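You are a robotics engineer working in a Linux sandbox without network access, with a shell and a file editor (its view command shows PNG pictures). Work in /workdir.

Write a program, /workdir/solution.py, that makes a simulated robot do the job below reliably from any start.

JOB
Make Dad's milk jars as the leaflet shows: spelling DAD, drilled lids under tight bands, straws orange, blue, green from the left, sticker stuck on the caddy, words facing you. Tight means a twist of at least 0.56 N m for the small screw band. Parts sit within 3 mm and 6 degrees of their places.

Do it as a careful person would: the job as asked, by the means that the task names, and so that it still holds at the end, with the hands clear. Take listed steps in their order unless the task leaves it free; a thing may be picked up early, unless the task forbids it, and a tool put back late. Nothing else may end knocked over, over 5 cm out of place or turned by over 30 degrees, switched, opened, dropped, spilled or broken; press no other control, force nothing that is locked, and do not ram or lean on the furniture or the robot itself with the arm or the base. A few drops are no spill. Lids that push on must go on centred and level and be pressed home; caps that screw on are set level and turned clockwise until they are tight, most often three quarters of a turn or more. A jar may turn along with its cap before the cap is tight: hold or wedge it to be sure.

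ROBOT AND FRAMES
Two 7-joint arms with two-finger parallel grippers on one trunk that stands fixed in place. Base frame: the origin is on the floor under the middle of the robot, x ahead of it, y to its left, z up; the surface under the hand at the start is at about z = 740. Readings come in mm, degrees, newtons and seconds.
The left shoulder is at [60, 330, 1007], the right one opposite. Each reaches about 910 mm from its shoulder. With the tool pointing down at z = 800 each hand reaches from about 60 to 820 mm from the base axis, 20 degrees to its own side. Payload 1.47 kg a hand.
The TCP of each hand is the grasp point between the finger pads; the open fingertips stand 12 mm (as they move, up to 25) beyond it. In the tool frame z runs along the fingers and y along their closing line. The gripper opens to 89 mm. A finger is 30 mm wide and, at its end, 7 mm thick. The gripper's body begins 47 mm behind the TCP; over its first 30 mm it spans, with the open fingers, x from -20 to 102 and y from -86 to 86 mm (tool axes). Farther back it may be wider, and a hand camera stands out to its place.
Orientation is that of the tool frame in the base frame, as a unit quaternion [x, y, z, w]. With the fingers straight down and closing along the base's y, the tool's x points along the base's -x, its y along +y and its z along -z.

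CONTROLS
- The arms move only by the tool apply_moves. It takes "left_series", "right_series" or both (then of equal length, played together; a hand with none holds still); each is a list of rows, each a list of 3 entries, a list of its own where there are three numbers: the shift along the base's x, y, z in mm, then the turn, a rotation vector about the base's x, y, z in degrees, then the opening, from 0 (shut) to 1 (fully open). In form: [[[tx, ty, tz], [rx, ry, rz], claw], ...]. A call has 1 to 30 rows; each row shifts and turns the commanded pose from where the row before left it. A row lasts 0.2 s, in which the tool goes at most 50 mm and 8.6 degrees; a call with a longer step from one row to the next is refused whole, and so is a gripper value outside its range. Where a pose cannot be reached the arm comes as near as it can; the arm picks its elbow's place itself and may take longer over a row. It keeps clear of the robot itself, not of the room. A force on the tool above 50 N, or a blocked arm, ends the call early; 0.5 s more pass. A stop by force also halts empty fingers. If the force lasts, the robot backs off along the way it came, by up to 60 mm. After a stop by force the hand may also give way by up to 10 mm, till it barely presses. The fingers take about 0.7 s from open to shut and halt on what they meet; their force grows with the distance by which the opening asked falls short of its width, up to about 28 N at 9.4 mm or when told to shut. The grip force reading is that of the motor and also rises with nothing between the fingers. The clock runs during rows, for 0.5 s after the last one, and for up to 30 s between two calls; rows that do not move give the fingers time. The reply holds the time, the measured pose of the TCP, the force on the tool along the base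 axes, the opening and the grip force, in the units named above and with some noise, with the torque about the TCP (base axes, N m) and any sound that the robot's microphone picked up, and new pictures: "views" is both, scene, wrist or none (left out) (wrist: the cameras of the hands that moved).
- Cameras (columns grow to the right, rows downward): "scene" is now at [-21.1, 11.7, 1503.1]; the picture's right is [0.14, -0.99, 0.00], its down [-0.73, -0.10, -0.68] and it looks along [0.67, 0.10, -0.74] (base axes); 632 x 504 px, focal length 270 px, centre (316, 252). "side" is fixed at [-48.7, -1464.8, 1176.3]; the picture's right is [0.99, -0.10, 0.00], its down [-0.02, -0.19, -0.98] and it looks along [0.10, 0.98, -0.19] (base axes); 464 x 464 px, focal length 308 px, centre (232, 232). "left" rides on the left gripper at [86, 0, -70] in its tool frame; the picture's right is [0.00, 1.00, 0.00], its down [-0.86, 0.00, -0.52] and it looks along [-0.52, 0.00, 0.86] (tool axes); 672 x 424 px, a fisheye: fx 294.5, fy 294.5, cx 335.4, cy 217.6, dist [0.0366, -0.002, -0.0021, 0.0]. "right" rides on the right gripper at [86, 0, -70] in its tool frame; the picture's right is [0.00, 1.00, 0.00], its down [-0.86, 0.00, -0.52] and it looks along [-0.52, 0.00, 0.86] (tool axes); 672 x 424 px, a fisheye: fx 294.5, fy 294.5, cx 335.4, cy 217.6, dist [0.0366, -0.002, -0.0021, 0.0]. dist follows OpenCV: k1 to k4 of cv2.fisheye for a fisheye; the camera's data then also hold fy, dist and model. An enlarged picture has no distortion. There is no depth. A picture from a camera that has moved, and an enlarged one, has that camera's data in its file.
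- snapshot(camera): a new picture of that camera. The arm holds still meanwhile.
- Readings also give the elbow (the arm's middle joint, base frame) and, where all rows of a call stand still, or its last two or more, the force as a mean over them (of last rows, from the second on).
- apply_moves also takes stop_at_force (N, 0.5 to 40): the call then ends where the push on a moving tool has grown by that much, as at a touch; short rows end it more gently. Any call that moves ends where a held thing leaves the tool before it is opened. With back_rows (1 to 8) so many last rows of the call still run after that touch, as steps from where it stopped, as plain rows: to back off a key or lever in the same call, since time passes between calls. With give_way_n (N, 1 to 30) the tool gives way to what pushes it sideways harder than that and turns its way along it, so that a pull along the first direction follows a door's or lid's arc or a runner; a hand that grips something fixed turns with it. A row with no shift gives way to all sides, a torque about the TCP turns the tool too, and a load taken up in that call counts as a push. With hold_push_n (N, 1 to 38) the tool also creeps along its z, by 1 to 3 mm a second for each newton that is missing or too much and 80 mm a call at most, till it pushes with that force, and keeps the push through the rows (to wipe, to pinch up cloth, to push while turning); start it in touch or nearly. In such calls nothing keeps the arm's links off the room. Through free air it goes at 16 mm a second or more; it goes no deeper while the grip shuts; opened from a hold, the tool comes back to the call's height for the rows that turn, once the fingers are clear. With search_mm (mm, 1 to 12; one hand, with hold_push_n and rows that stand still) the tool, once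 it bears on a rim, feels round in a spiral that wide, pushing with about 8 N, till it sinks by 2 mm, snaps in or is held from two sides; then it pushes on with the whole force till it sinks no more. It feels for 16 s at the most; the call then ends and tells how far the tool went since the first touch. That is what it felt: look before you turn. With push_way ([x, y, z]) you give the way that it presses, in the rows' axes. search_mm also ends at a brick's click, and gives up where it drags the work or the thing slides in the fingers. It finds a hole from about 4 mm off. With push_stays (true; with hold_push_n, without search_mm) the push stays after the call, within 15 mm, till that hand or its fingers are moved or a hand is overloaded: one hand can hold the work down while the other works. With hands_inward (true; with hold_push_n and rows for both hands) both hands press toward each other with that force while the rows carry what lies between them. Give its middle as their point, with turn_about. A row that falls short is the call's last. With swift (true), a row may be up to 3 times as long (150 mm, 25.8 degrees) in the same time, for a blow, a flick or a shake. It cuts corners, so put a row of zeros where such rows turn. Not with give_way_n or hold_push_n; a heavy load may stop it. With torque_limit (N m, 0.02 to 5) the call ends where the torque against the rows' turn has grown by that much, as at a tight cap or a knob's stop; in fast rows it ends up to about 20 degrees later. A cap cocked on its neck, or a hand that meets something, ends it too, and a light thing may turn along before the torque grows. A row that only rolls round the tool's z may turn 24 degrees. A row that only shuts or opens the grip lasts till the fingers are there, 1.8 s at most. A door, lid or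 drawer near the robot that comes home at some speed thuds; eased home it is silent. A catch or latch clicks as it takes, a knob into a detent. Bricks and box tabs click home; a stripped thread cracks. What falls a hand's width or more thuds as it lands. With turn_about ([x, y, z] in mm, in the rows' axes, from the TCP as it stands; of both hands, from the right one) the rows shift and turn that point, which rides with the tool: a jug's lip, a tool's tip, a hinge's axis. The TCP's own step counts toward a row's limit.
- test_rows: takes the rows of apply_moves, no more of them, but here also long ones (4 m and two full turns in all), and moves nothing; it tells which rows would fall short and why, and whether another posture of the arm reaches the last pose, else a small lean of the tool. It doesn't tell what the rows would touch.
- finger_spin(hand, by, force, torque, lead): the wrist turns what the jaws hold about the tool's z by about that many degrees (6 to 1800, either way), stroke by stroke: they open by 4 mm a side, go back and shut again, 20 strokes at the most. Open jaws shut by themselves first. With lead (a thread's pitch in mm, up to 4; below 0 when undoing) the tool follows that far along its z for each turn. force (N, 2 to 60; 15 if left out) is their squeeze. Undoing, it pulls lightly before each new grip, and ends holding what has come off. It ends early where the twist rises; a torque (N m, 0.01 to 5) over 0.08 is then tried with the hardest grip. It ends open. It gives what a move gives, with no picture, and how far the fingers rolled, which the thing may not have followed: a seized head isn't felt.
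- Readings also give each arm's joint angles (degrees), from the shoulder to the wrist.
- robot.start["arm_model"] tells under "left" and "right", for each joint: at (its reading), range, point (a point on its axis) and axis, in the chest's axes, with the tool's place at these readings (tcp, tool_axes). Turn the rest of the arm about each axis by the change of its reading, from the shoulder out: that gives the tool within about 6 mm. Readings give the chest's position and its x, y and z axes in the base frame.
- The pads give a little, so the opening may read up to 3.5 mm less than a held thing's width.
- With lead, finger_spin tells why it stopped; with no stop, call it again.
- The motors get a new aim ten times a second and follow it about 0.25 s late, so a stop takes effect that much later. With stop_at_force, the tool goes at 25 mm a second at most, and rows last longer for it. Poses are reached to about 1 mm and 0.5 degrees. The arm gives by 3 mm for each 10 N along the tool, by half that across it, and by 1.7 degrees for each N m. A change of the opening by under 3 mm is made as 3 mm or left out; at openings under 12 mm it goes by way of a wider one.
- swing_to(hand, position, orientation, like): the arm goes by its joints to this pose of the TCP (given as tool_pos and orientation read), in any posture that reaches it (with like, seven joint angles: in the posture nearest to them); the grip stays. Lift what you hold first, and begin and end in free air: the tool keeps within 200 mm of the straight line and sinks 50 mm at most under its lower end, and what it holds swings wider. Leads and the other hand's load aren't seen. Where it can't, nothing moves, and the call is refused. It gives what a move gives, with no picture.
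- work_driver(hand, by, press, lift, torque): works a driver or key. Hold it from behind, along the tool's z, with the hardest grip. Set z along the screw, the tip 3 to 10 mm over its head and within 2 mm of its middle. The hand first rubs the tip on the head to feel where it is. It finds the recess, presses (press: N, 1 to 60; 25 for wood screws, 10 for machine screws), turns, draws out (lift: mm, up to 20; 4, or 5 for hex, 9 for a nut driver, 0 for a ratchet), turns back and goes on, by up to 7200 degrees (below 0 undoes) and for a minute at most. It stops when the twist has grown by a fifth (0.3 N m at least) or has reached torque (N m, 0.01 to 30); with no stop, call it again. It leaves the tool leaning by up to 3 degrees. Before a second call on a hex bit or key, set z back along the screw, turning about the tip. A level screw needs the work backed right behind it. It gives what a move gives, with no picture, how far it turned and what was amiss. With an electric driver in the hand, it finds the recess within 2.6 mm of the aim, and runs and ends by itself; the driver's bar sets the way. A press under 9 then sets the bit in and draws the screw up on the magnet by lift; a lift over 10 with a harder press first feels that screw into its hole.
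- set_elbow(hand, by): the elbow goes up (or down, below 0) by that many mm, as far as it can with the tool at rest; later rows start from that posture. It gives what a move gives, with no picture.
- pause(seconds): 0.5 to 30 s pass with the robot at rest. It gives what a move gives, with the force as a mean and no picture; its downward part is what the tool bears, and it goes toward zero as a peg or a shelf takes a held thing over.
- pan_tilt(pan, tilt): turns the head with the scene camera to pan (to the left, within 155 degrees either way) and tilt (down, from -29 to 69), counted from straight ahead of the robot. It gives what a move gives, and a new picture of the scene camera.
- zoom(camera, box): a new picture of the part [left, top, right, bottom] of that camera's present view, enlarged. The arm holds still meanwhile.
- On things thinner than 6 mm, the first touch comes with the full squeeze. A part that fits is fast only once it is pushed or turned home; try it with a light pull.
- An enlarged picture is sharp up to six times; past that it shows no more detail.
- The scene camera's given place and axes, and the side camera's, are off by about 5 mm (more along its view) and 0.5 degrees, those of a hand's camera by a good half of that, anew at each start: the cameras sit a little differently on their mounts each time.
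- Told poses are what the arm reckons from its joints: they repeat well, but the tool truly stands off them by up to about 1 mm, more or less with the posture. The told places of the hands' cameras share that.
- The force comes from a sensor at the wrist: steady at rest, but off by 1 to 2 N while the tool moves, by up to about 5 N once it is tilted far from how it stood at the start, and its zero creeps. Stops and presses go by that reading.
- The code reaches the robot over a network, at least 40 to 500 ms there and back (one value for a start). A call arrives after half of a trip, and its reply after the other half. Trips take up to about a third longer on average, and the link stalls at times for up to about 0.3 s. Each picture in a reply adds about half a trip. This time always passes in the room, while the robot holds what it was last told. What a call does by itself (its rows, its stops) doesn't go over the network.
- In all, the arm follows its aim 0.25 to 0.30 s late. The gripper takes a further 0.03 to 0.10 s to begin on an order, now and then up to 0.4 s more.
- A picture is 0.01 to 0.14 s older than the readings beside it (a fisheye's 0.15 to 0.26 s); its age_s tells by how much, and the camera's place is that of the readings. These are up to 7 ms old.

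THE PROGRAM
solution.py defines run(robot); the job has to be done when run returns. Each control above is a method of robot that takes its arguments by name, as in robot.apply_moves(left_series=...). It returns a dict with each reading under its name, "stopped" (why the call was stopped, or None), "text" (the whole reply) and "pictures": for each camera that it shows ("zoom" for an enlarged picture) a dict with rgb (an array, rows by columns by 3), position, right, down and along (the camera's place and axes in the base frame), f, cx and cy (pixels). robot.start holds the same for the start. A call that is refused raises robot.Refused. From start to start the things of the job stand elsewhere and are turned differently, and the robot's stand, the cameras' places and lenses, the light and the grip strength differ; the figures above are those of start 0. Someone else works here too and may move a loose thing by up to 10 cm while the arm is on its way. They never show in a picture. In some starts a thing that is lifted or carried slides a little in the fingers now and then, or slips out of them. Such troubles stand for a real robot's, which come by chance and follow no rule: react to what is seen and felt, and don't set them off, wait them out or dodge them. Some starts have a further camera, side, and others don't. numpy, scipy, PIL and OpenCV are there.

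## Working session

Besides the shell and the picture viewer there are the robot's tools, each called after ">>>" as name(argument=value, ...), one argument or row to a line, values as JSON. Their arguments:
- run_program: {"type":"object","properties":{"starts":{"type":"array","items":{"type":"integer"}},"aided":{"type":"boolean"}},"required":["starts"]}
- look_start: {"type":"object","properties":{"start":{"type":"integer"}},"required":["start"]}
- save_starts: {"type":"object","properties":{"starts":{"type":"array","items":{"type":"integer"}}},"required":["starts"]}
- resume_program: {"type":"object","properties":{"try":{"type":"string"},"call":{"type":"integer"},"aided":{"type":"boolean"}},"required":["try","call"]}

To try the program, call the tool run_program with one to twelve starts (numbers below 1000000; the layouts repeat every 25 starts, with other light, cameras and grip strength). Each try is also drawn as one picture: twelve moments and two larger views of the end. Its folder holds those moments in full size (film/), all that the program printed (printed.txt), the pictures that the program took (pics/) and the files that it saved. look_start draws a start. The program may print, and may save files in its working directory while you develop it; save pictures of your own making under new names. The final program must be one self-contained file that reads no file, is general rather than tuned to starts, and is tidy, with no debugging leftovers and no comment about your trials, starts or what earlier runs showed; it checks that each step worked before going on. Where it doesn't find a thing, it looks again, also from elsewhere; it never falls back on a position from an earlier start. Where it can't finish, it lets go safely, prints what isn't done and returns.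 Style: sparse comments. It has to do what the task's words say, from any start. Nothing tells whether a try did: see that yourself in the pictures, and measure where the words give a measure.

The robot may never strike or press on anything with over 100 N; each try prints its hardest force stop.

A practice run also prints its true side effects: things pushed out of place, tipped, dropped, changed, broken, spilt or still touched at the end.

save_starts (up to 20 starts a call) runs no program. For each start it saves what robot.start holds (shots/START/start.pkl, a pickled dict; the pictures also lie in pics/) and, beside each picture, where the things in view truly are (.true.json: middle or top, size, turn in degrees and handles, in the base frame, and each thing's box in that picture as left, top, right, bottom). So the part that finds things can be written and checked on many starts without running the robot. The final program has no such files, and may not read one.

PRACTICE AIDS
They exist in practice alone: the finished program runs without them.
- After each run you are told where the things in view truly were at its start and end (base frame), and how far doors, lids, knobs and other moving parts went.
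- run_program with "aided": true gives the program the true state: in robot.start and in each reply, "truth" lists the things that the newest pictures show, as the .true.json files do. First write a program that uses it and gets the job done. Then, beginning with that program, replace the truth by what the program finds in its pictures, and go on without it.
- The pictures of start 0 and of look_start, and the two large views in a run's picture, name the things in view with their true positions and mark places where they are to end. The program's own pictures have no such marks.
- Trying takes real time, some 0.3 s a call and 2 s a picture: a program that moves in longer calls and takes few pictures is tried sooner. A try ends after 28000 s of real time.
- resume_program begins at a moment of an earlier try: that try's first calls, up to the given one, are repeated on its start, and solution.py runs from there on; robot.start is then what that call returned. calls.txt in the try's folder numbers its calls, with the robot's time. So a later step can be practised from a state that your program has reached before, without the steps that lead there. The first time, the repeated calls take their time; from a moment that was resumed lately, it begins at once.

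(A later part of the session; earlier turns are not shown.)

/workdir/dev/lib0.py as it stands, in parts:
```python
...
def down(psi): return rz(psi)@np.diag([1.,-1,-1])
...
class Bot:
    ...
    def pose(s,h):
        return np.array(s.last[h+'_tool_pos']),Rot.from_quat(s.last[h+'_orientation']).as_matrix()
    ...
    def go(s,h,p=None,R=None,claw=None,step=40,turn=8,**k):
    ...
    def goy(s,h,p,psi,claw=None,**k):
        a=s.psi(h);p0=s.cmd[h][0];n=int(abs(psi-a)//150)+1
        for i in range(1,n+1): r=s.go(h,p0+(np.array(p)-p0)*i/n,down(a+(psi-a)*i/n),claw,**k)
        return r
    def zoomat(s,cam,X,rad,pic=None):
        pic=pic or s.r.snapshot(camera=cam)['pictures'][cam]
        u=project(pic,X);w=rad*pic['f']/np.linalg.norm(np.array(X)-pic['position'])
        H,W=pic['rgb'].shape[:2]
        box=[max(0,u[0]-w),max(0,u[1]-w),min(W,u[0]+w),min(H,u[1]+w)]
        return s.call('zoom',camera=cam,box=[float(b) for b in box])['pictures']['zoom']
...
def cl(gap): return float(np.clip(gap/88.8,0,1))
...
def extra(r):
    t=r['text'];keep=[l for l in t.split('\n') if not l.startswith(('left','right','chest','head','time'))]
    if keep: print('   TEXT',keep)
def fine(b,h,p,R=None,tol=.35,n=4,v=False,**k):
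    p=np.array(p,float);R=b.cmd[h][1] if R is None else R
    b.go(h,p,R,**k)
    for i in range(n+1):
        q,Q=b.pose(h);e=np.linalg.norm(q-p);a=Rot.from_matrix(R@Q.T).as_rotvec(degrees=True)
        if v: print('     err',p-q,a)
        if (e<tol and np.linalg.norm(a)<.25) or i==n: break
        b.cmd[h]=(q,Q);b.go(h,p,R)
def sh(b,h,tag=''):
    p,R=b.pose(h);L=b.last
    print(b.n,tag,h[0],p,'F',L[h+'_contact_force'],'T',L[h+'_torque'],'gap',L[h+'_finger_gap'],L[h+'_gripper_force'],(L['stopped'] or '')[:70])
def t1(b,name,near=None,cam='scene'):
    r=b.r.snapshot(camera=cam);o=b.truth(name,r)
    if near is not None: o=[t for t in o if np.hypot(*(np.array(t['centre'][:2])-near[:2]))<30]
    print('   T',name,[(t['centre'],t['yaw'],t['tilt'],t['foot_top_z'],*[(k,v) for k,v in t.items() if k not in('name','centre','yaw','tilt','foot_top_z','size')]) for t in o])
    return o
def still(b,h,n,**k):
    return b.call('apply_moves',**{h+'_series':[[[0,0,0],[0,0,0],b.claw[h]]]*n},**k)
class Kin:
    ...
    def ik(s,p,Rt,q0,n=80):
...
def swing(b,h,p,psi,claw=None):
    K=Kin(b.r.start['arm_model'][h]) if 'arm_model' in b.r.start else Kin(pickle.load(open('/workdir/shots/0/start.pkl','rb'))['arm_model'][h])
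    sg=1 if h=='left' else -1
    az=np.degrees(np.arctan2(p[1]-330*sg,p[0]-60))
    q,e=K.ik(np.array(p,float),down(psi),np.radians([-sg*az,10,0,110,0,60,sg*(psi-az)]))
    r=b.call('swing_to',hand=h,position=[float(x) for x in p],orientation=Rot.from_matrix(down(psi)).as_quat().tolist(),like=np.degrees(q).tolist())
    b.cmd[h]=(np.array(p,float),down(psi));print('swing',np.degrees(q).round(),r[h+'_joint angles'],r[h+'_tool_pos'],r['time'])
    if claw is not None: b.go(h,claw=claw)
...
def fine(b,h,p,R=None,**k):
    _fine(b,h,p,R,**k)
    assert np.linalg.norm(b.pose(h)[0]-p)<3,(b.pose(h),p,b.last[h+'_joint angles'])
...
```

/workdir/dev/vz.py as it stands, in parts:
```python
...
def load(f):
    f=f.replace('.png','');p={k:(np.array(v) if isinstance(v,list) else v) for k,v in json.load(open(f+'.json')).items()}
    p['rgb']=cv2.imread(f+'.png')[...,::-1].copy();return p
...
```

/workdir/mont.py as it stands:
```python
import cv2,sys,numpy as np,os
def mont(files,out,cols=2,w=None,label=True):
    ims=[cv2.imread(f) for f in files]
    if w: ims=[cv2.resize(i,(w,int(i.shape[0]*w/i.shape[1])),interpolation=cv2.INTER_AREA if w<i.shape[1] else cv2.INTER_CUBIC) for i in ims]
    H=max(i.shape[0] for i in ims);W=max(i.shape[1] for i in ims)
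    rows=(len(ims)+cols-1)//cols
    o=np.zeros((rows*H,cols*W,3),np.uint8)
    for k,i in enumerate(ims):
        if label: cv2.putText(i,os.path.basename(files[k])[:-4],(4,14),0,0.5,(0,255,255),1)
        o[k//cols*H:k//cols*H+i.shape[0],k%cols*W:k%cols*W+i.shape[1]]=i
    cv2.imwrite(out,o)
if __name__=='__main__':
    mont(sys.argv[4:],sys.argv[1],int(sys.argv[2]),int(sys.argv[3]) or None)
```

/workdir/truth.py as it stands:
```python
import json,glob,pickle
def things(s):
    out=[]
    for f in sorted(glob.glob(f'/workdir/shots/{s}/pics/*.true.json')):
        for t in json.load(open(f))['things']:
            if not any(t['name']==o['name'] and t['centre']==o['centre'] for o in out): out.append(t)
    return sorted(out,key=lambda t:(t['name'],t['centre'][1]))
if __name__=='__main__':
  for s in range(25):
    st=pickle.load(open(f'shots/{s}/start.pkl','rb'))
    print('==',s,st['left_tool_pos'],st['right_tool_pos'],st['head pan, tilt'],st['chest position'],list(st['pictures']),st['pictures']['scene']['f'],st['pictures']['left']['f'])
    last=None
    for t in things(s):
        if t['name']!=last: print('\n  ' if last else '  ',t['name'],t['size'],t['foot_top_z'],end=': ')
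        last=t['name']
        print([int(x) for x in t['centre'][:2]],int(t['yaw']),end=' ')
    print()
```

```bash
cd /workdir; cat $(ls -d runs/* | tail -1)/printed.txt | cut -c1-260
```

```text
7  l [390.2 141.8 794.4] F [-1.3, 0.6, 0.7] T [-0.03, -0.09, 0.11] gap 0.0 20.7 stopped in row 1 (left hand): the force on the tool changed by as much
8  l [390.4 141.7 794.3] F [-5.5, 1.3, 15.3] T [-0.06, -0.01, 0.09] gap 0.0 20.4 
   T caddy [([440.0, 21.0, 757.0], -90.0, 0, [740.0, 774.0])]
['fingers rolled: 169.0', 'strokes: 3', 'stopped: the twist at the wrist rose to the torque asked for'] 360.2
9  right [464.7  96.3 863.2] psi -94.6 z [-0.    0.01 -1.  ] F [0.2, 0.2, 0.1] T [-0.03, 0.04, -0.01] gap 64.0 0.1 q [62.1, 29.5, -18.9, 96.4, 11.9, 55.7, 133.3] the twist at the wrist rose to the torque asked for
9  l [390.8 141.6 794.6] F [-4.9, 1.1, 14.9] T [-0.05, -0.02, 0.08] gap 0.0 20.1 the twist at the wrist rose to the torque asked for
   T band [([465.0, 96.0, 843.0], -99.0, 0, [836.0, 850.0])]
   T mason [([465.0, 96.0, 799.0], -92.0, 0, [752.0, 847.0])]
   T caddy [([440.0, 21.0, 757.0], -90.0, 0, [740.0, 774.0])]
[0.04, 0.19, 0.55, 0.56, 0.55, 0.47]
   T band [([465.0, 95.0, 843.0], -104.0, 0, [836.0, 850.0])]
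   T mason [([466.0, 95.0, 800.0], -96.0, 0, [752.0, 847.0])]
16  l [391.  141.6 794.6] F [-4.7, 1.1, 14.6] T [-0.05, -0.03, 0.1] gap 0.0 20.0 
17  right [464.8  97.9 863.1] psi -100.6 z [-0.01  0.   -1.  ] F [0.6, 1.4, 2.7] T [0.02, 0.04, -0.04] gap 51.2 27.6 q [62.8, 30.2, -19.8, 95.2, 12.2, 56.8, 139.5] None
   T mason [([465.0, 96.0, 799.0], -91.0, 0, [752.0, 847.0])]
29 band r [ 747.1 -270.7  771.4] F [0.1, -0.3, 1.3] T [0.04, 0.0, -0.01] gap 51.2 27.8 
   T band [([468.0, 22.0, 860.0], -90.0, 0, [853.0, 867.0])]
37  r [467.3  22.1 873.5] F [-0.1, -0.1, 0.1] T [0.0, -0.01, -0.01] gap 51.2 27.6 stopped in row 1 (right hand): the force on the tool changed by as muc
   T band [([468.0, 22.0, 855.0], -90.0, 0, [848.0, 863.0])]
37  l [391.3 141.6 794.6] F [-3.8, 0.7, 14.0] T [-0.05, -0.05, 0.1] gap 0.0 20.4 stopped in row 1 (right hand): the force on the tool changed by as muc
38  r [466.2  20.  865.8] F [-0.1, -0.4, 0.1] T [-0.02, -0.07, -0.02] gap 51.2 27.7 stopped in row 5 (right hand): it sank and bears again, or is held fro
   TEXT ['the right tool went since the first touch: [-1.8, -2.6, -8.0]', 'stopped in row 5 (right hand): it sank and bears again, or is held from two sides; the commanded pose is now the measured one']
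   T band [([467.0, 20.0, 848.0], -91.0, 0, [841.0, 855.0])]
   T lid [([467.0, 20.0, 847.0], -97.0, 0, [846.0, 849.0])]
   T mason [([467.0, 20.0, 800.0], -91.0, 0, [752.0, 847.0])]
38  l [391.3 141.6 794.4] F [-3.1, 1.1, 13.5] T [-0.03, -0.04, 0.08] gap 0.0 20.9 stopped in row 5 (right hand): it sank and bears again, or is held fro
['fingers rolled: 379.0', 'strokes: 4', 'stopped: it turns too hard, or the strokes slip, at about 0.90 N m'] 439.4
39  right [464.2  19.8 861.2] psi -126.9 z [ 0.  0. -1.] F [-0.1, 0.0, 0.3] T [-0.01, -0.02, -0.01] gap 64.5 0.1 q [74.4, 23.5, -37.0, 110.0, 17.6, 52.3, 155.6] it turns too hard, or the strokes slip, at about 0.90 N m
39  l [391.9 141.6 794.4] F [-3.4, 0.8, 13.9] T [-0.07, -0.05, 0.09] gap 0.0 20.2 it turns too hard, or the strokes slip, at about 0.90 N m
   T band [([465.0, 20.0, 843.0], -103.0, 0, [836.0, 850.0])]
   T mason [([465.0, 20.0, 799.0], -96.0, 0, [752.0, 847.0])]
   T caddy [([439.0, 20.0, 757.0], -91.0, 0, [740.0, 774.0])]
[0.29, 0.47, 0.41, 0.28, 0.39, 0.71]
   T band [([465.0, 20.0, 843.0], -104.0, 0, [836.0, 850.0])]
   T mason [([465.0, 20.0, 800.0], -97.0, 0, [752.0, 847.0])]
46  l [392.  141.6 794.4] F [-3.3, 0.9, 14.2] T [-0.04, -0.06, 0.08] gap 0.0 20.8 
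47  right [464.   20.3 861.5] psi -133.0 z [-0.  0. -1.] F [-0.5, 0.7, 0.1] T [0.01, 0.06, -0.01] gap 50.5 26.3 q [75.0, 23.6, -37.7, 110.0, 18.2, 52.4, 161.4] None
   T mason [([464.0, 20.0, 799.0], -92.0, 0, [752.0, 847.0])]
59 band r [ 745.2 -363.5  771.5] F [-0.1, 0.2, 0.2] T [-0.04, 0.0, -0.01] gap 51.2 27.6 
   T band [([465.0, -51.0, 860.0], -90.0, 0, [853.0, 867.0])]
67  r [464.1 -51.6 873.7] F [0.1, 0.0, 0.0] T [-0.02, 0.02, -0.01] gap 51.2 27.9 stopped in row 1 (right hand): the force on the tool changed by as muc
   T band [([465.0, -51.0, 855.0], -90.0, 1, [848.0, 863.0])]
67  l [392.1 141.5 794.4] F [-2.6, 1.2, 16.0] T [-0.07, -0.06, 0.1] gap 0.0 20.4 stopped in row 1 (right hand): the force on the tool changed by as muc
68  r [465.3 -57.6 871.6] F [1.0, -0.4, 5.2] T [-0.05, 0.05, -0.01] gap 51.2 27.5 
   TEXT ['the right tool went since the first touch: [0.5, -6.6, -2.0]']
   T band [([466.0, -57.0, 854.0], -91.0, 0, [847.0, 861.0])]
   T lid [([467.0, -57.0, 848.0], -87.0, 3, [845.0, 851.0])]
   T mason [([463.0, -55.0, 799.0], -90.0, 0, [752.0, 847.0])]
68  l [392.2 141.5 794.4] F [-2.7, 1.2, 15.8] T [-0.09, -0.08, 0.08] gap 0.0 20.3 
['fingers rolled: 508.0', 'strokes: 5', 'stopped: the twist at the wrist rose to the torque asked for'] 535.8
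69  right [461.6 -54.4 863.2] psi -30.3 z [ 0.   -0.01 -1.  ] F [0.1, 0.1, 0.2] T [-0.02, 0.02, -0.01] gap 64.0 0.0 q [64.1, 12.7, -30.5, 121.5, 7.5, 48.0, 59.6] the twist at the wrist rose to the torque asked for
69  l [392.6 141.1 794.6] F [-2.7, 1.1, 16.0] T [-0.06, -0.07, 0.08] gap 0.0 20.3 the twist at the wrist rose to the torque asked for
   T band [([463.0, -55.0, 843.0], 122.0, 0, [836.0, 850.0])]
   T mason [([463.0, -55.0, 799.0], -94.0, 0, [752.0, 847.0])]
   T caddy [([439.0, 20.0, 757.0], -91.0, 0, [740.0, 774.0])]
[-0.02, 0.23, 0.64, 0.57, 0.51, 0.51]
   T band [([463.0, -55.0, 843.0], 118.0, 0, [836.0, 850.0])]
   T mason [([463.0, -55.0, 800.0], -97.0, 0, [752.0, 847.0])]
76  l [392.7 141.1 794.6] F [-2.6, 1.0, 15.8] T [-0.08, -0.08, 0.08] gap 0.0 20.1 
77  right [462.2 -53.8 863.7] psi -36.4 z [-0.   -0.01 -1.  ] F [0.4, 0.1, 0.3] T [-0.15, -0.03, -0.03] gap 51.2 28.5 q [64.0, 12.9, -30.5, 121.1, 8.1, 48.5, 65.0] None
   T mason [([463.0, -55.0, 799.0], -92.0, 0, [752.0, 847.0])]
```

```bash
cd /workdir
tail -3 runs/018_start0/calls.txt
cat > dev/e10.py <<'E'
def run(robot):
    b=Bot(robot);h='left';b.claw[h]=0
    swing(b,h,[560,330,1000],90,cl(30))
    for (x,y),(px,py),g in [((756,306),(466,94),0),((753,426),(464,19),5.5),((754,366),(463,-55),4)]:
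        b.goy(h,[x,y,960],90,cl(30));fine(b,h,[x,y,935],down(90),tol=.6)
        if g==0: b.zoomat(h,[x,y,880],60)
        b.go(h,[x,y,880+24],step=10);b.go(h,claw=cl(g));sh(b,h,'straw');t1(b,'straw',[x,y],h)
        b.go(h,[x,y,950],step=10);sh(b,h);b.go(h,[x,y,1020]);t1(b,'straw',[x,y],h)
        b.go(h,[px,py,1020]);fine(b,h,[px,py,1008],down(90),tol=.6);t1(b,'straw',[px,py],h);b.zoomat(h,[px,py,850],30)
        r=b.go(h,[px,py,985],stop_at_force=1.5);sh(b,h);t1(b,'straw',[px,py],h)
        if r['stopped']:
            r=still(b,h,5,hold_push_n=2,search_mm=4);sh(b,h);extra(r);t1(b,'straw',[px,py],h);b.cmd[h]=b.pose(h)
        r=b.go(h,b.cmd[h][0]*[1,1,0]+[0,0,895],stop_at_force=1.5);sh(b,h);t1(b,'straw',[px,py],h)
        b.go(h,claw=cl(30));b.go(h,[px,py,960]);t1(b,'straw',[px,py],h)
    b.go(h,[450,350,1000]);b.zoomat('scene',[450,21,800],140)
E
cat dev/lib0.py dev/e10.py > solution.py
```

```text
386 552.8 s apply_moves
387 553.0 s snapshot
388 553.2 s zoom
```

>>> resume_program(
  try="018_start0",
  call=386,
  aided=true,
)

```text
start 0: the program ran to its end; ended at 647 s after 88 calls; force stops 0; side effects: none; picture: runs/019_start0/film.png
truly, at the start (base frame, mm): oak jar caddy middle [604.0, 34.0, 757.0], turned -88.0 degrees; small mason jar middle [590.0, 322.0, 793.0], turned -89.0 degrees; small drilled lid middle [659.0, -177.0, 759.0], turned -90.0 degrees; striped straw middle [756.0, 306.0, 825.0], turned -89.0 degrees; small mason jar middle [607.0, 229.0, 793.0], turned -89.0 degrees; small drilled lid middle [658.0, -269.0, 759.0], turned -90.0 degrees; striped straw middle [753.0, 426.0, 825.0], turned -89.0 degrees; small mason jar middle [551.0, 434.0, 793.0], turned 120.0 degrees; small drilled lid middle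 [658.0, -361.0, 759.0], turned -90.0 degrees; striped straw middle [754.0, 366.0, 825.0], turned -89.0 degrees; speech bubble sticker middle [568.0, -252.0, 786.0], turned -90.0 degrees; small screw band middle [746.0, -177.0, 753.0], turned -90.0 degrees; small screw band middle [745.0, -361.0, 753.0], turned -90.0 degrees; small screw band middle [745.0, -269.0, 753.0], turned -90.0 degrees; jar tray middle [650.0, 323.0, 760.0], turned -89.0 degrees
truly, at the end (base frame, mm): oak jar caddy middle [439.0, 20.0, 757.0], turned -91.0 degrees; small mason jar middle [463.0, -60.0, 803.0], turned -91.0 degrees; small drilled lid middle [467.0, 94.0, 847.0], turned -88.0 degrees; striped straw middle [444.0, 214.0, 743.0], turned -16.0 degrees; small mason jar middle [464.0, 20.0, 799.0], turned -91.0 degrees; small drilled lid middle [465.0, 20.0, 847.0], turned -97.0 degrees; striped straw middle [403.0, 74.0, 777.0], turned -109.0 degrees; small mason jar middle [467.0, 94.0, 799.0], turned -88.0 degrees; small drilled lid middle [463.0, -66.0, 850.0], turned -113.0 degrees; striped straw middle [463.0, -36.0, 847.0], turned -90.0 degrees; speech bubble sticker middle [404.0, 20.0, 774.0], turned -89.0 degrees; small screw band middle [467.0, 94.0, 843.0], turned -96.0 degrees; small screw band middle [463.0, -66.0, 845.0], turned 124.0 degrees; small screw band middle [465.0, 20.0, 843.0], turned -98.0 degrees; lid tray middle [655.0, -274.0, 763.0], turned -90.0 degrees; jar tray middle [650.0, 323.0, 760.0], turned -89.0 degrees
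swing [  0.   5.   0. 106.   0.  69.  90.] [-2.0, 4.7, 2.2, 105.9, -0.4, 69.5, 90.4] [559.8, 329.8, 999.9] 556.5
9 straw l [756.1 306.2 903.6] F [-0.6, -0.3, -0.4] T [0.04, -0.12, -0.01] gap 6.8 27.2 
   T straw [([756.0, 306.0, 825.0], -89.0, 0, [750.0, 900.0])]
10  l [756.1 306.4 949.5] F [-0.6, -0.1, -0.5] T [0.03, -0.1, -0.02] gap 6.8 27.4 
   T straw [([755.0, 306.0, 882.0], -89.0, 0, [807.0, 957.0])]
   T straw [([466.0, 107.0, 931.0], -95.0, 13, [857.0, 1005.0])]
19  l [465.9  93.8 985.5] F [-1.1, 0.5, 0.4] T [0.18, -0.14, 0.0] gap 6.8 27.2 
   T straw [([466.0, 107.0, 908.0], -95.0, 13, [834.0, 982.0])]
20  l [466.1  94.7 964.7] F [-0.1, 0.1, 0.6] T [0.19, -0.05, -0.01] gap 6.8 27.8 stopped in row 1 (left hand): the force on the tool changed by as much
   T straw [([466.0, 109.0, 887.0], -95.0, 14, [814.0, 961.0])]
   T straw []
30 straw l [753.1 425.9 904.1] F [-0.5, -0.2, -0.4] T [0.03, -0.09, -0.02] gap 6.8 24.5 
   T straw [([753.0, 426.0, 825.0], -89.0, 0, [750.0, 900.0])]
31  l [751.9 426.3 946.1] F [-0.6, 0.0, -0.4] T [0.0, -0.1, -0.01] gap 6.8 24.8 
   T straw [([751.0, 426.0, 878.0], -89.0, 1, [802.0, 953.0])]
   T straw [([465.0, 31.0, 930.0], -92.0, 12, [856.0, 1004.0])]
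39  l [463.8  18.7 984.9] F [-1.0, -0.5, -0.3] T [0.08, -0.16, -0.01] gap 6.8 25.2 
   T straw [([464.0, 31.0, 907.0], -92.0, 12, [833.0, 981.0])]
40  l [463.9  19.5 948.9] F [-0.6, 0.1, -0.7] T [0.13, -0.14, -0.01] gap 6.8 24.8 stopped in row 2 (left hand): the force on the tool changed by as much
   T straw [([464.0, 32.0, 871.0], -92.0, 12, [797.0, 945.0])]
   T straw [([463.0, 38.0, 847.0], -91.0, 15, [774.0, 920.0])]
50 straw l [754.  365.2 904.4] F [-0.5, -0.2, -0.2] T [0.02, -0.09, -0.01] gap 6.8 25.7 
   T straw [([754.0, 366.0, 825.0], -89.0, 0, [750.0, 900.0])]
51  l [754.2 365.3 949.6] F [-0.7, -0.6, -0.3] T [0.1, -0.11, -0.01] gap 6.8 26.2 
   T straw [([753.0, 365.0, 883.0], -89.0, 0, [808.0, 958.0])]
   T straw [([463.0, -42.0, 929.0], -91.0, 12, [855.0, 1003.0])]
60  l [462.8 -54.8 984.4] F [-0.7, -0.2, -0.3] T [0.02, -0.11, -0.01] gap 6.8 26.1 
   T straw [([463.0, -42.0, 906.0], -91.0, 12, [832.0, 980.0])]
61  l [463.2 -54.4 948.3] F [-0.6, 0.7, 0.2] T [0.15, -0.06, -0.01] gap 6.8 25.9 stopped in row 2 (left hand): the force on the tool changed by as much
   T straw [([463.0, -41.0, 870.0], -91.0, 12, [796.0, 944.0])]
   T straw [([463.0, -36.0, 847.0], -90.0, 14, [774.0, 921.0])]
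```

```bash
cd /workdir; R=$(ls -d runs/* | tail -1); cat $R/printed.txt | cut -c1-260; python3 mont.py pics/m.png 3 600 $R/pics/*zoom.png
```

```text
swing [  0.   5.   0. 106.   0.  69.  90.] [-2.0, 4.7, 2.2, 105.9, -0.4, 69.5, 90.4] [559.8, 329.8, 999.9] 556.5
9 straw l [756.1 306.2 903.6] F [-0.6, -0.3, -0.4] T [0.04, -0.12, -0.01] gap 6.8 27.2 
   T straw [([756.0, 306.0, 825.0], -89.0, 0, [750.0, 900.0])]
10  l [756.1 306.4 949.5] F [-0.6, -0.1, -0.5] T [0.03, -0.1, -0.02] gap 6.8 27.4 
   T straw [([755.0, 306.0, 882.0], -89.0, 0, [807.0, 957.0])]
   T straw [([466.0, 107.0, 931.0], -95.0, 13, [857.0, 1005.0])]
19  l [465.9  93.8 985.5] F [-1.1, 0.5, 0.4] T [0.18, -0.14, 0.0] gap 6.8 27.2 
   T straw [([466.0, 107.0, 908.0], -95.0, 13, [834.0, 982.0])]
20  l [466.1  94.7 964.7] F [-0.1, 0.1, 0.6] T [0.19, -0.05, -0.01] gap 6.8 27.8 stopped in row 1 (left hand): the force on the tool changed by as much
   T straw [([466.0, 109.0, 887.0], -95.0, 14, [814.0, 961.0])]
   T straw []
30 straw l [753.1 425.9 904.1] F [-0.5, -0.2, -0.4] T [0.03, -0.09, -0.02] gap 6.8 24.5 
   T straw [([753.0, 426.0, 825.0], -89.0, 0, [750.0, 900.0])]
31  l [751.9 426.3 946.1] F [-0.6, 0.0, -0.4] T [0.0, -0.1, -0.01] gap 6.8 24.8 
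   T straw [([751.0, 426.0, 878.0], -89.0, 1, [802.0, 953.0])]
   T straw [([465.0, 31.0, 930.0], -92.0, 12, [856.0, 1004.0])]
39  l [463.8  18.7 984.9] F [-1.0, -0.5, -0.3] T [0.08, -0.16, -0.01] gap 6.8 25.2 
   T straw [([464.0, 31.0, 907.0], -92.0, 12, [833.0, 981.0])]
40  l [463.9  19.5 948.9] F [-0.6, 0.1, -0.7] T [0.13, -0.14, -0.01] gap 6.8 24.8 stopped in row 2 (left hand): the force on the tool changed by as much
   T straw [([464.0, 32.0, 871.0], -92.0, 12, [797.0, 945.0])]
   T straw [([463.0, 38.0, 847.0], -91.0, 15, [774.0, 920.0])]
50 straw l [754.  365.2 904.4] F [-0.5, -0.2, -0.2] T [0.02, -0.09, -0.01] gap 6.8 25.7 
   T straw [([754.0, 366.0, 825.0], -89.0, 0, [750.0, 900.0])]
51  l [754.2 365.3 949.6] F [-0.7, -0.6, -0.3] T [0.1, -0.11, -0.01] gap 6.8 26.2 
   T straw [([753.0, 365.0, 883.0], -89.0, 0, [808.0, 958.0])]
   T straw [([463.0, -42.0, 929.0], -91.0, 12, [855.0, 1003.0])]
60  l [462.8 -54.8 984.4] F [-0.7, -0.2, -0.3] T [0.02, -0.11, -0.01] gap 6.8 26.1 
   T straw [([463.0, -42.0, 906.0], -91.0, 12, [832.0, 980.0])]
61  l [463.2 -54.4 948.3] F [-0.6, 0.7, 0.2] T [0.15, -0.06, -0.01] gap 6.8 25.9 stopped in row 2 (left hand): the force on the tool changed by as much
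   T straw [([463.0, -41.0, 870.0], -91.0, 12, [796.0, 944.0])]
   T straw [([463.0, -36.0, 847.0], -90.0, 14, [774.0, 921.0])]
```

View /workdir/pics/m.png

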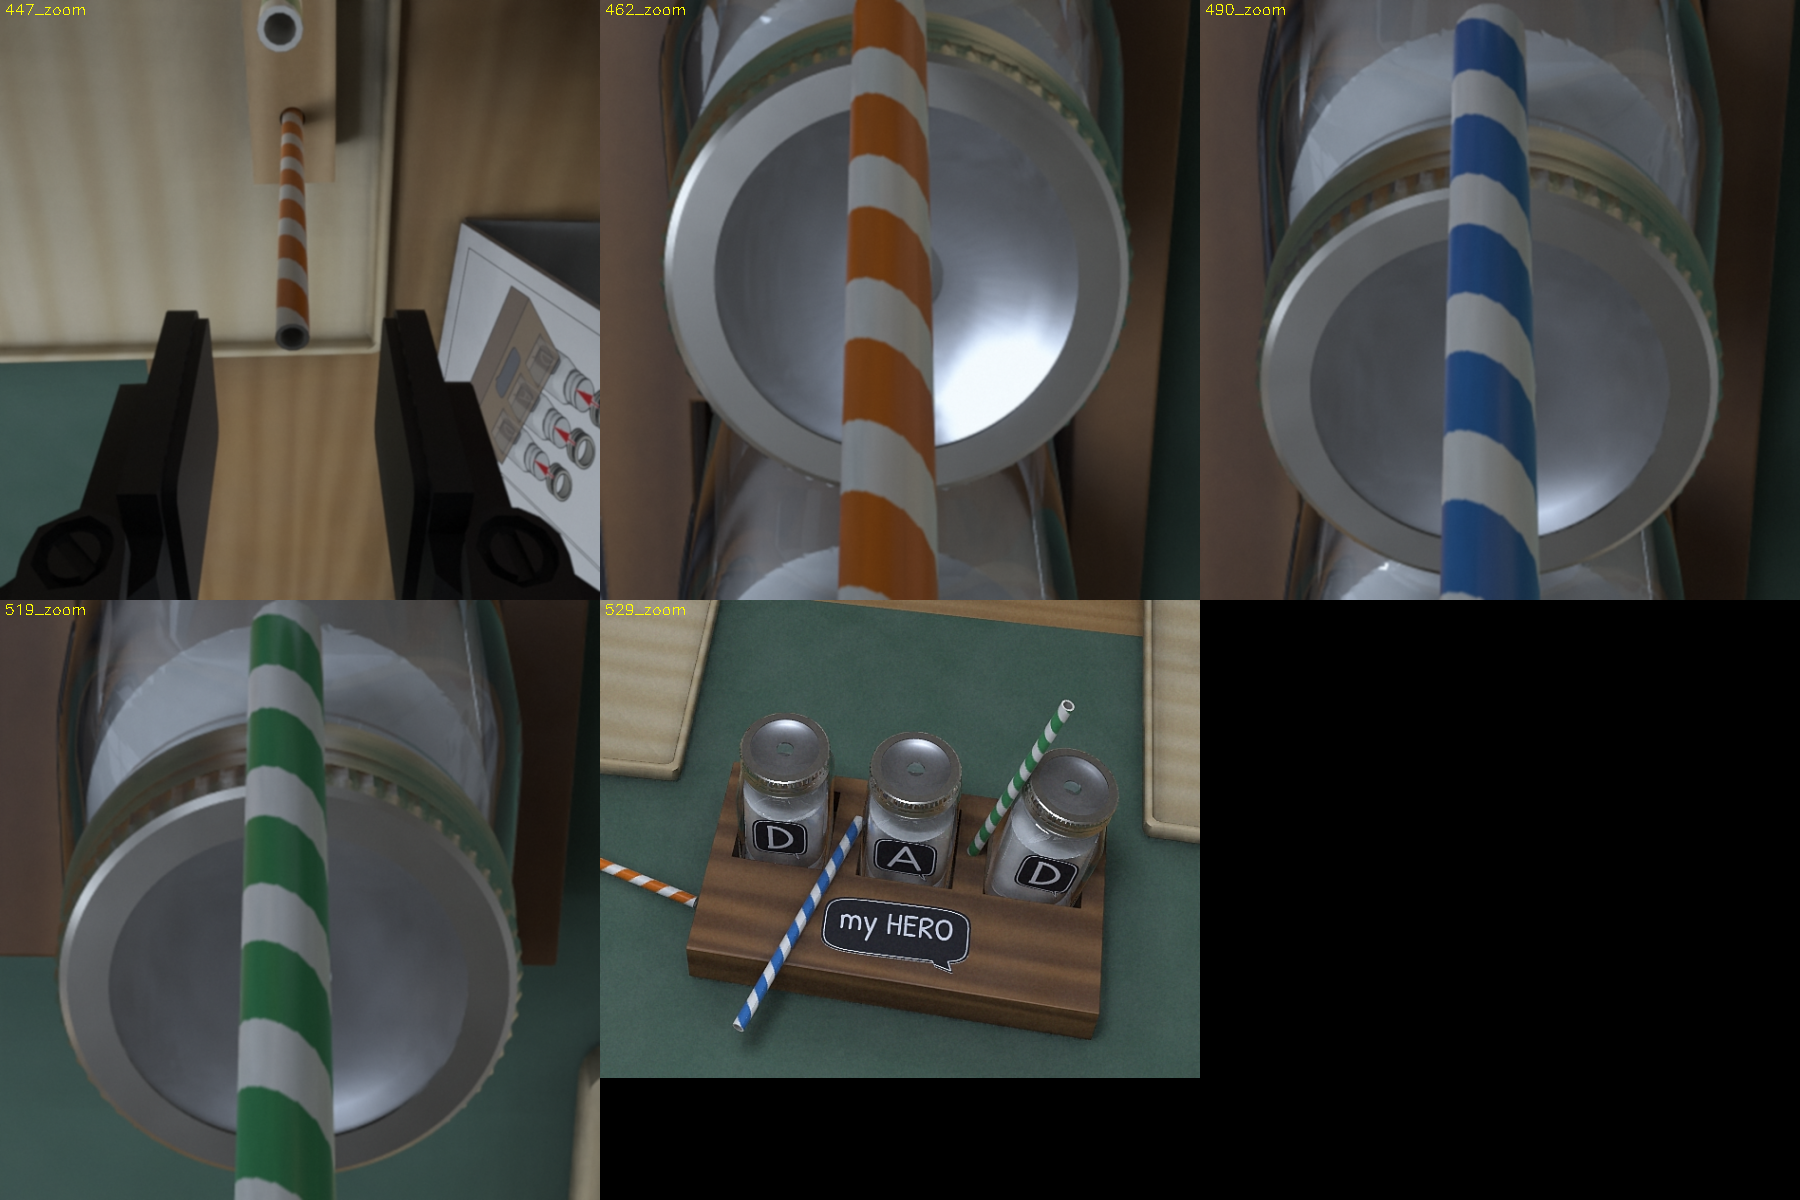

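```bash
cd /workdir
cat > dev/t.py <<'E'
import sys;sys.path.insert(0,'/workdir/dev')
from lib0 import *
st=pickle.load(open('/workdir/shots/0/start.pkl','rb'))
m=st['arm_model']['left'];print(m)
K=Kin(m)
for z in(770,800,850,900,930,950,975,1000,1050,1100):
    out=[]
    for r in range(200,860,5):
        q,e=K.ik(np.array([60+r,330,z]),down(90),np.radians([0,10,0,110,0,60,90]),n=150)
        if e<2e-3: out.append(r)
    print(z,out[0],out[-1])
print(st.keys())
E
python3 dev/t.py
```

```text
{'at': [34.46, -28.77, -15.92, 123.36, -7.6, 84.61, -158.82], 'range': [[-175.0, 175.0], [-116.0, 118.0], [-175.0, 175.0], [-3.0, 181.0], [-175.0, 175.0], [-95.0, 178.0], [-175.0, 175.0]], 'point': [[60.0, 330.0, 0.0], [60.0, 330.0, 0.0], [-56.3, 409.8, 256.8], [-11.6, 396.6, 281.1], [316.9, 280.6, 324.9], [316.9, 280.6, 324.9], [387.6, 253.2, 227.8]], 'axis': [[0.0, 0.0, -1.0], [0.5658, 0.8245, 0.0], [0.3969, -0.2723, -0.8766], [0.3458, 0.929, -0.132], [-0.9284, 0.3591, 0.0955], [0.3608, 0.9327, -0.0004], [0.0016, -0.0002, 1.0]], 'slides': [False, False, False, False, False, False, False], 'tcp': [387.4, 253.2, 78.0], 'tool_axes': [[-1.0, -0.0007, 0.0016], [-0.0007, 1.0, 0.0002], [-0.0016, 0.0002, -1.0]]}
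770 210 725
800 205 720
850 200 715
900 200 710
930 200 700
950 200 695
975 200 685
1000 200 675
1050 200 655
1100 200 625
dict_keys(['stopped', 'text', 'time', 'left_tool_pos', 'left_orientation', 'left_contact_force', 'left_torque', 'left_finger_gap', 'left_gripper_force', 'left_joint angles', 'left_elbow', 'right_tool_pos', 'right_orientation', 'right_contact_force', 'right_torque', 'right_finger_gap', 'right_gripper_force', 'right_joint angles', 'right_elbow', 'chest position', 'chest axes', 'head pan, tilt', 'pictures', 'arm_model'])
```

```bash
cd /workdir; python3 truth.py > pics/truth.txt; grep -A1 -E "caddy" pics/truth.txt | grep caddy | cut -d: -f2 | tr '\n' ' '; echo; grep mason pics/truth.txt | cut -d']' -f2- ; grep sticker pics/truth.txt | cut -d: -f2 | tr '\n' ' '; echo;  grep straw pics/truth.txt | cut -d: -f2; cat dev/e2.py dev/e3.py | head -90
```

```text
 [604, 34] -88   [609, -6] 13   [538, 27] -147   [576, 13] 32   [674, 55] -11   [620, -1] 14   [609, -78] -85   [528, 10] 29   [614, 29] 169   [603, 11] -6   [579, 67] 25   [559, 34] -169   [633, -71] -138   [670, 10] 178   [606, 5] -93   [600, 5] 6   [635, 38] -7   [617, 49] 178   [545, 3] 88   [603, -77] -95   [549, 56] 24   [535, 43] -169   [658, 38] 162   [585, 19] -112   [649, 14] 175  
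 [746.0, 841.0]: [607, 229] -89 [590, 322] -89 [551, 434] 120 
 [746.0, 841.0]: [598, 204] -91 [584, 297] -91 [550, 382] 22 
 [746.0, 841.0]: [607, 234] -87 [587, 326] -87 [607, 412] -85 
 [746.0, 841.0]: [609, 228] -88 [591, 321] -88 [599, 414] -88 
 [746.0, 841.0]: [612, 224] -90 [597, 317] -90 [563, 406] -134 
 [746.0, 841.0]: [600, 194] -92 [588, 287] -92 [587, 395] 86 
 [746.0, 841.0]: [610, 127] -90 [595, 220] -90 [577, 322] 111 
 [746.0, 841.0]: [602, 216] -92 [591, 309] -92 [547, 407] 123 
 [746.0, 841.0]: [605, 219] -86 [584, 311] -86 [588, 405] -86 
 [746.0, 841.0]: [603, 236] -92 [591, 330] -92 [592, 445] 9 
 [746.0, 841.0]: [604, 268] -91 [592, 362] -91 [584, 454] 79 
 [746.0, 841.0]: [610, 227] -90 [595, 320] -90 [572, 497] -1 
 [746.0, 841.0]: [610, 127] -90 [595, 220] -90 [569, 292] 3 
 [746.0, 841.0]: [588, 208] -95 [581, 302] -95 [556, 415] 5 
 [746.0, 841.0]: [590, 228] -95 [583, 322] -95 [550, 432] -40 
 [746.0, 841.0]: [606, 220] -89 [589, 312] -89 [556, 396] 145 
 [746.0, 841.0]: [610, 227] -90 [595, 320] -90 [548, 404] 137 
 [746.0, 841.0]: [607, 227] -84 [583, 318] -84 [545, 418] 103 
 [746.0, 841.0]: [604, 216] -89 [588, 309] -89 [597, 402] -89 
 [746.0, 841.0]: [610, 122] -89 [594, 215] -89 [603, 308] -89 
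 [746.0, 841.0]: [594, 256] -92 [581, 349] -92 [594, 442] -92 
 [746.0, 841.0]: [599, 221] -89 [582, 314] -89 [589, 407] -89 
 [746.0, 841.0]: [610, 227] -90 [595, 320] -90 [586, 432] -124 
 [746.0, 841.0]: [610, 227] -90 [595, 320] -90 [605, 413] -90 
 [746.0, 841.0]: [601, 234] -91 [588, 327] -91 [548, 441] -62 
 [568, -252] -90   [570, -260] -90   [558, -246] -91   [570, -260] -90   [570, -260] -90   [555, -262] -94   [563, -361] -92   [570, -260] -90   [566, -262] -92   [563, -270] -90   [570, -210] -90   [571, -254] -90   [565, -368] -89   [564, -274] -89   [570, -261] -90   [555, -260] -92   [570, -260] -90   [570, -260] -90   [570, -260] -90   [565, -351] -92   [570, -210] -90   [570, -261] -90   [570, -260] -90   [562, -272] -90   [556, -251] -96  
 [756, 306] -89 [754, 366] -89 [753, 426] -89 
 [749, 274] -91 [750, 334] -91 [751, 394] -91 
 [753, 315] -87 [750, 375] -87 [746, 435] -87 
 [757, 306] -88 [755, 366] -88 [753, 426] -88 
 [762, 298] -90 [761, 358] -90 [761, 418] -90 
 [753, 263] -92 [754, 323] -92 [756, 383] -92 
 [760, 200] -90 [760, 260] -90 [760, 320] -90 
 [755, 283] -92 [757, 342] -92 [760, 402] -92 
 [750, 302] -86 [746, 362] -86 [742, 422] -86 
 [755, 304] -92 [757, 364] -92 [760, 424] -92 
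 [756, 338] -91 [758, 398] -91 [759, 458] -91 
 [760, 300] -90 [760, 360] -90 [760, 420] -90 
 [760, 200] -90 [760, 260] -90 [760, 320] -90 
 [744, 268] -95 [749, 328] -95 [754, 387] -95 
 [746, 288] -95 [750, 348] -95 [755, 408] -95 
 [754, 296] -89 [753, 356] -89 [752, 416] -89 
 [760, 300] -90 [760, 360] -90 [760, 420] -90 
 [749, 316] -84 [742, 375] -84 [736, 435] -84 
 [753, 291] -89 [752, 351] -89 [752, 411] -89 
 [760, 196] -89 [759, 256] -89 [758, 316] -89 
 [746, 325] -92 [747, 385] -92 [749, 445] -92 
 [747, 298] -89 [746, 358] -89 [744, 418] -89 
 [760, 300] -90 [760, 360] -90 [760, 420] -90 
 [760, 300] -90 [760, 360] -90 [760, 420] -90 
 [753, 304] -91 [754, 364] -91 [756, 424] -91 
def run(robot):
    b=Bot(robot);P=[]
    b.goy('left',[400,450,1050],-60);b.show('left')
    b.goy('right',[500,-252,1000],-90);b.show('right')
    for p,psi in [([568,-252,860],-90),([568,-252,860],0),([568,-252,860],90),([568,-252,950],90),([568,-252,950],-90)]:
        r=b.goy('right',p,psi);r=b.go('right',views='wrist');b.show('right')
        P.append((b.pose('right'),b.zoomat('right',[600,-262,770],100,r['pictures']['right'])))
    for p,psi in [([604,34,900],45),([604,34,860],135),([604,34,860],-45)]:
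        r=b.goy('right',p,psi);r=b.go('right',views='wrist');b.show('right')
        P.append((b.pose('right'),b.zoomat('right',[604,34,774],140,r['pictures']['right'])))
    b.goy('right',[700,-100,950],90)
    r=b.go('right',[740,-110,900],ry(-30)@down(90),views='wrist');b.show('right')
    b.zoomat('right',[870,-105,790],65,r['pictures']['right'])
    b.go('right',[600,-250,1000],down(90))
    R=ry(-90)@down(90)
    print(R)
    r=b.go('right',[560,-350,950],down(0))
    print(robot.test_rows(right_series=[[[0,0,0],[0,-90,0],1]])['text'])
    r=b.go('right',[600,-350,950],ry(-90)@down(0));b.show('right')
    b.zoomat('side',[520,-350,950],150)
    r=b.go('right',[600,-350,950],rx(90)@ry(-90)@down(0));b.show('right')
    b.zoomat('side',[520,-350,950],150)
    b.go('right',claw=0.15);b.go('right');b.show('right')
    b.zoomat('side',[520,-350,950],150)
    b.go('right',claw=0.0);b.go('right');b.show('right')
    b.zoomat('side',[560,-350,950],100)
    pickle.dump(P,open('P.pkl','wb'))
def run(robot):
    b=Bot(robot);h='right'
    S=np.array([568,-252,786.3]);th=22
    R=side(th,0,-1)
    b.goy(h,[480,-252,900],-90,claw=cl(24));b.go(h,R=R)
    RL=lean(-65,35);tip=np.array([575,-180,746.]);pl=tip-RL[:,2]*24.3
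    b.go('left',[450,100,950],claw=0);b.go('left',pl+[0,0,80],RL);fine(b,'left',pl+[0,0,14],v=True,tol=.1)
    b.go('left',pl-[0,0,5],stop_at_force=4);sh(b,'left')
    r=b.go('left',hold_push_n=18,push_way=[0,0,-1],push_stays=True);sh(b,'left')
    tip=np.array([560.5,-252,786+1.5])
    p=tip-R[:,2]*24.5
    b.go(h,p+[-40,0,0]);fine(b,h,p+[-20,0,0],v=True,tol=.1);b.go(h,p,step=5,stop_at_force=5);sh(b,h)
    sc=robot.snapshot(camera='side')['pictures']['side']
    b.go(h,claw=0);sh(b,h);sh(b,'left');b.zoomat('side',S,60,sc);tr(b,'sticker')
    for k in range(1,8):
        r=b.go(h,p+[0,0,k*2]);sh(b,h)
        if k in(2,4,7): tr(b,'sticker')
    b.go(h,p+[0,0,40],step=5);sh(b,h);b.zoomat('side',S+[0,0,30],60,sc);s=tr(b,'sticker')[0];b.zoomat('left',S+[0,0,30],60)
    b.go('left',b.cmd['left'][0]+[0,0,100]);b.go('left',[450,200,950],down(-60))
    p=b.pose(h)[0];off=p-s['centre']
    T=np.array([406+1.3,21,774+7.])
    b.go(h,T+off+[0,0,50]);fine(b,h,T+off+[0,0,4],v=True);sh(b,h);tr(b,'sticker')
    for k in range(3):
        r=b.go(h,T+off+[0,0,1-k*1.5]);sh(b,h);tr(b,'sticker')
    b.zoomat('side',T,60,sc)
    p,R=b.cmd[h]
    r=b.go(h,claw=cl(6));sh(b,h);tr(b,'sticker');b.zoomat('side',T,60,sc)
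    for d in(3,6,10,20):
        r=b.go(h,p+[-d,0,0],step=3);sh(b,h);extra(r);tr(b,'sticker')
    b.zoomat('side',T,60,sc)
```

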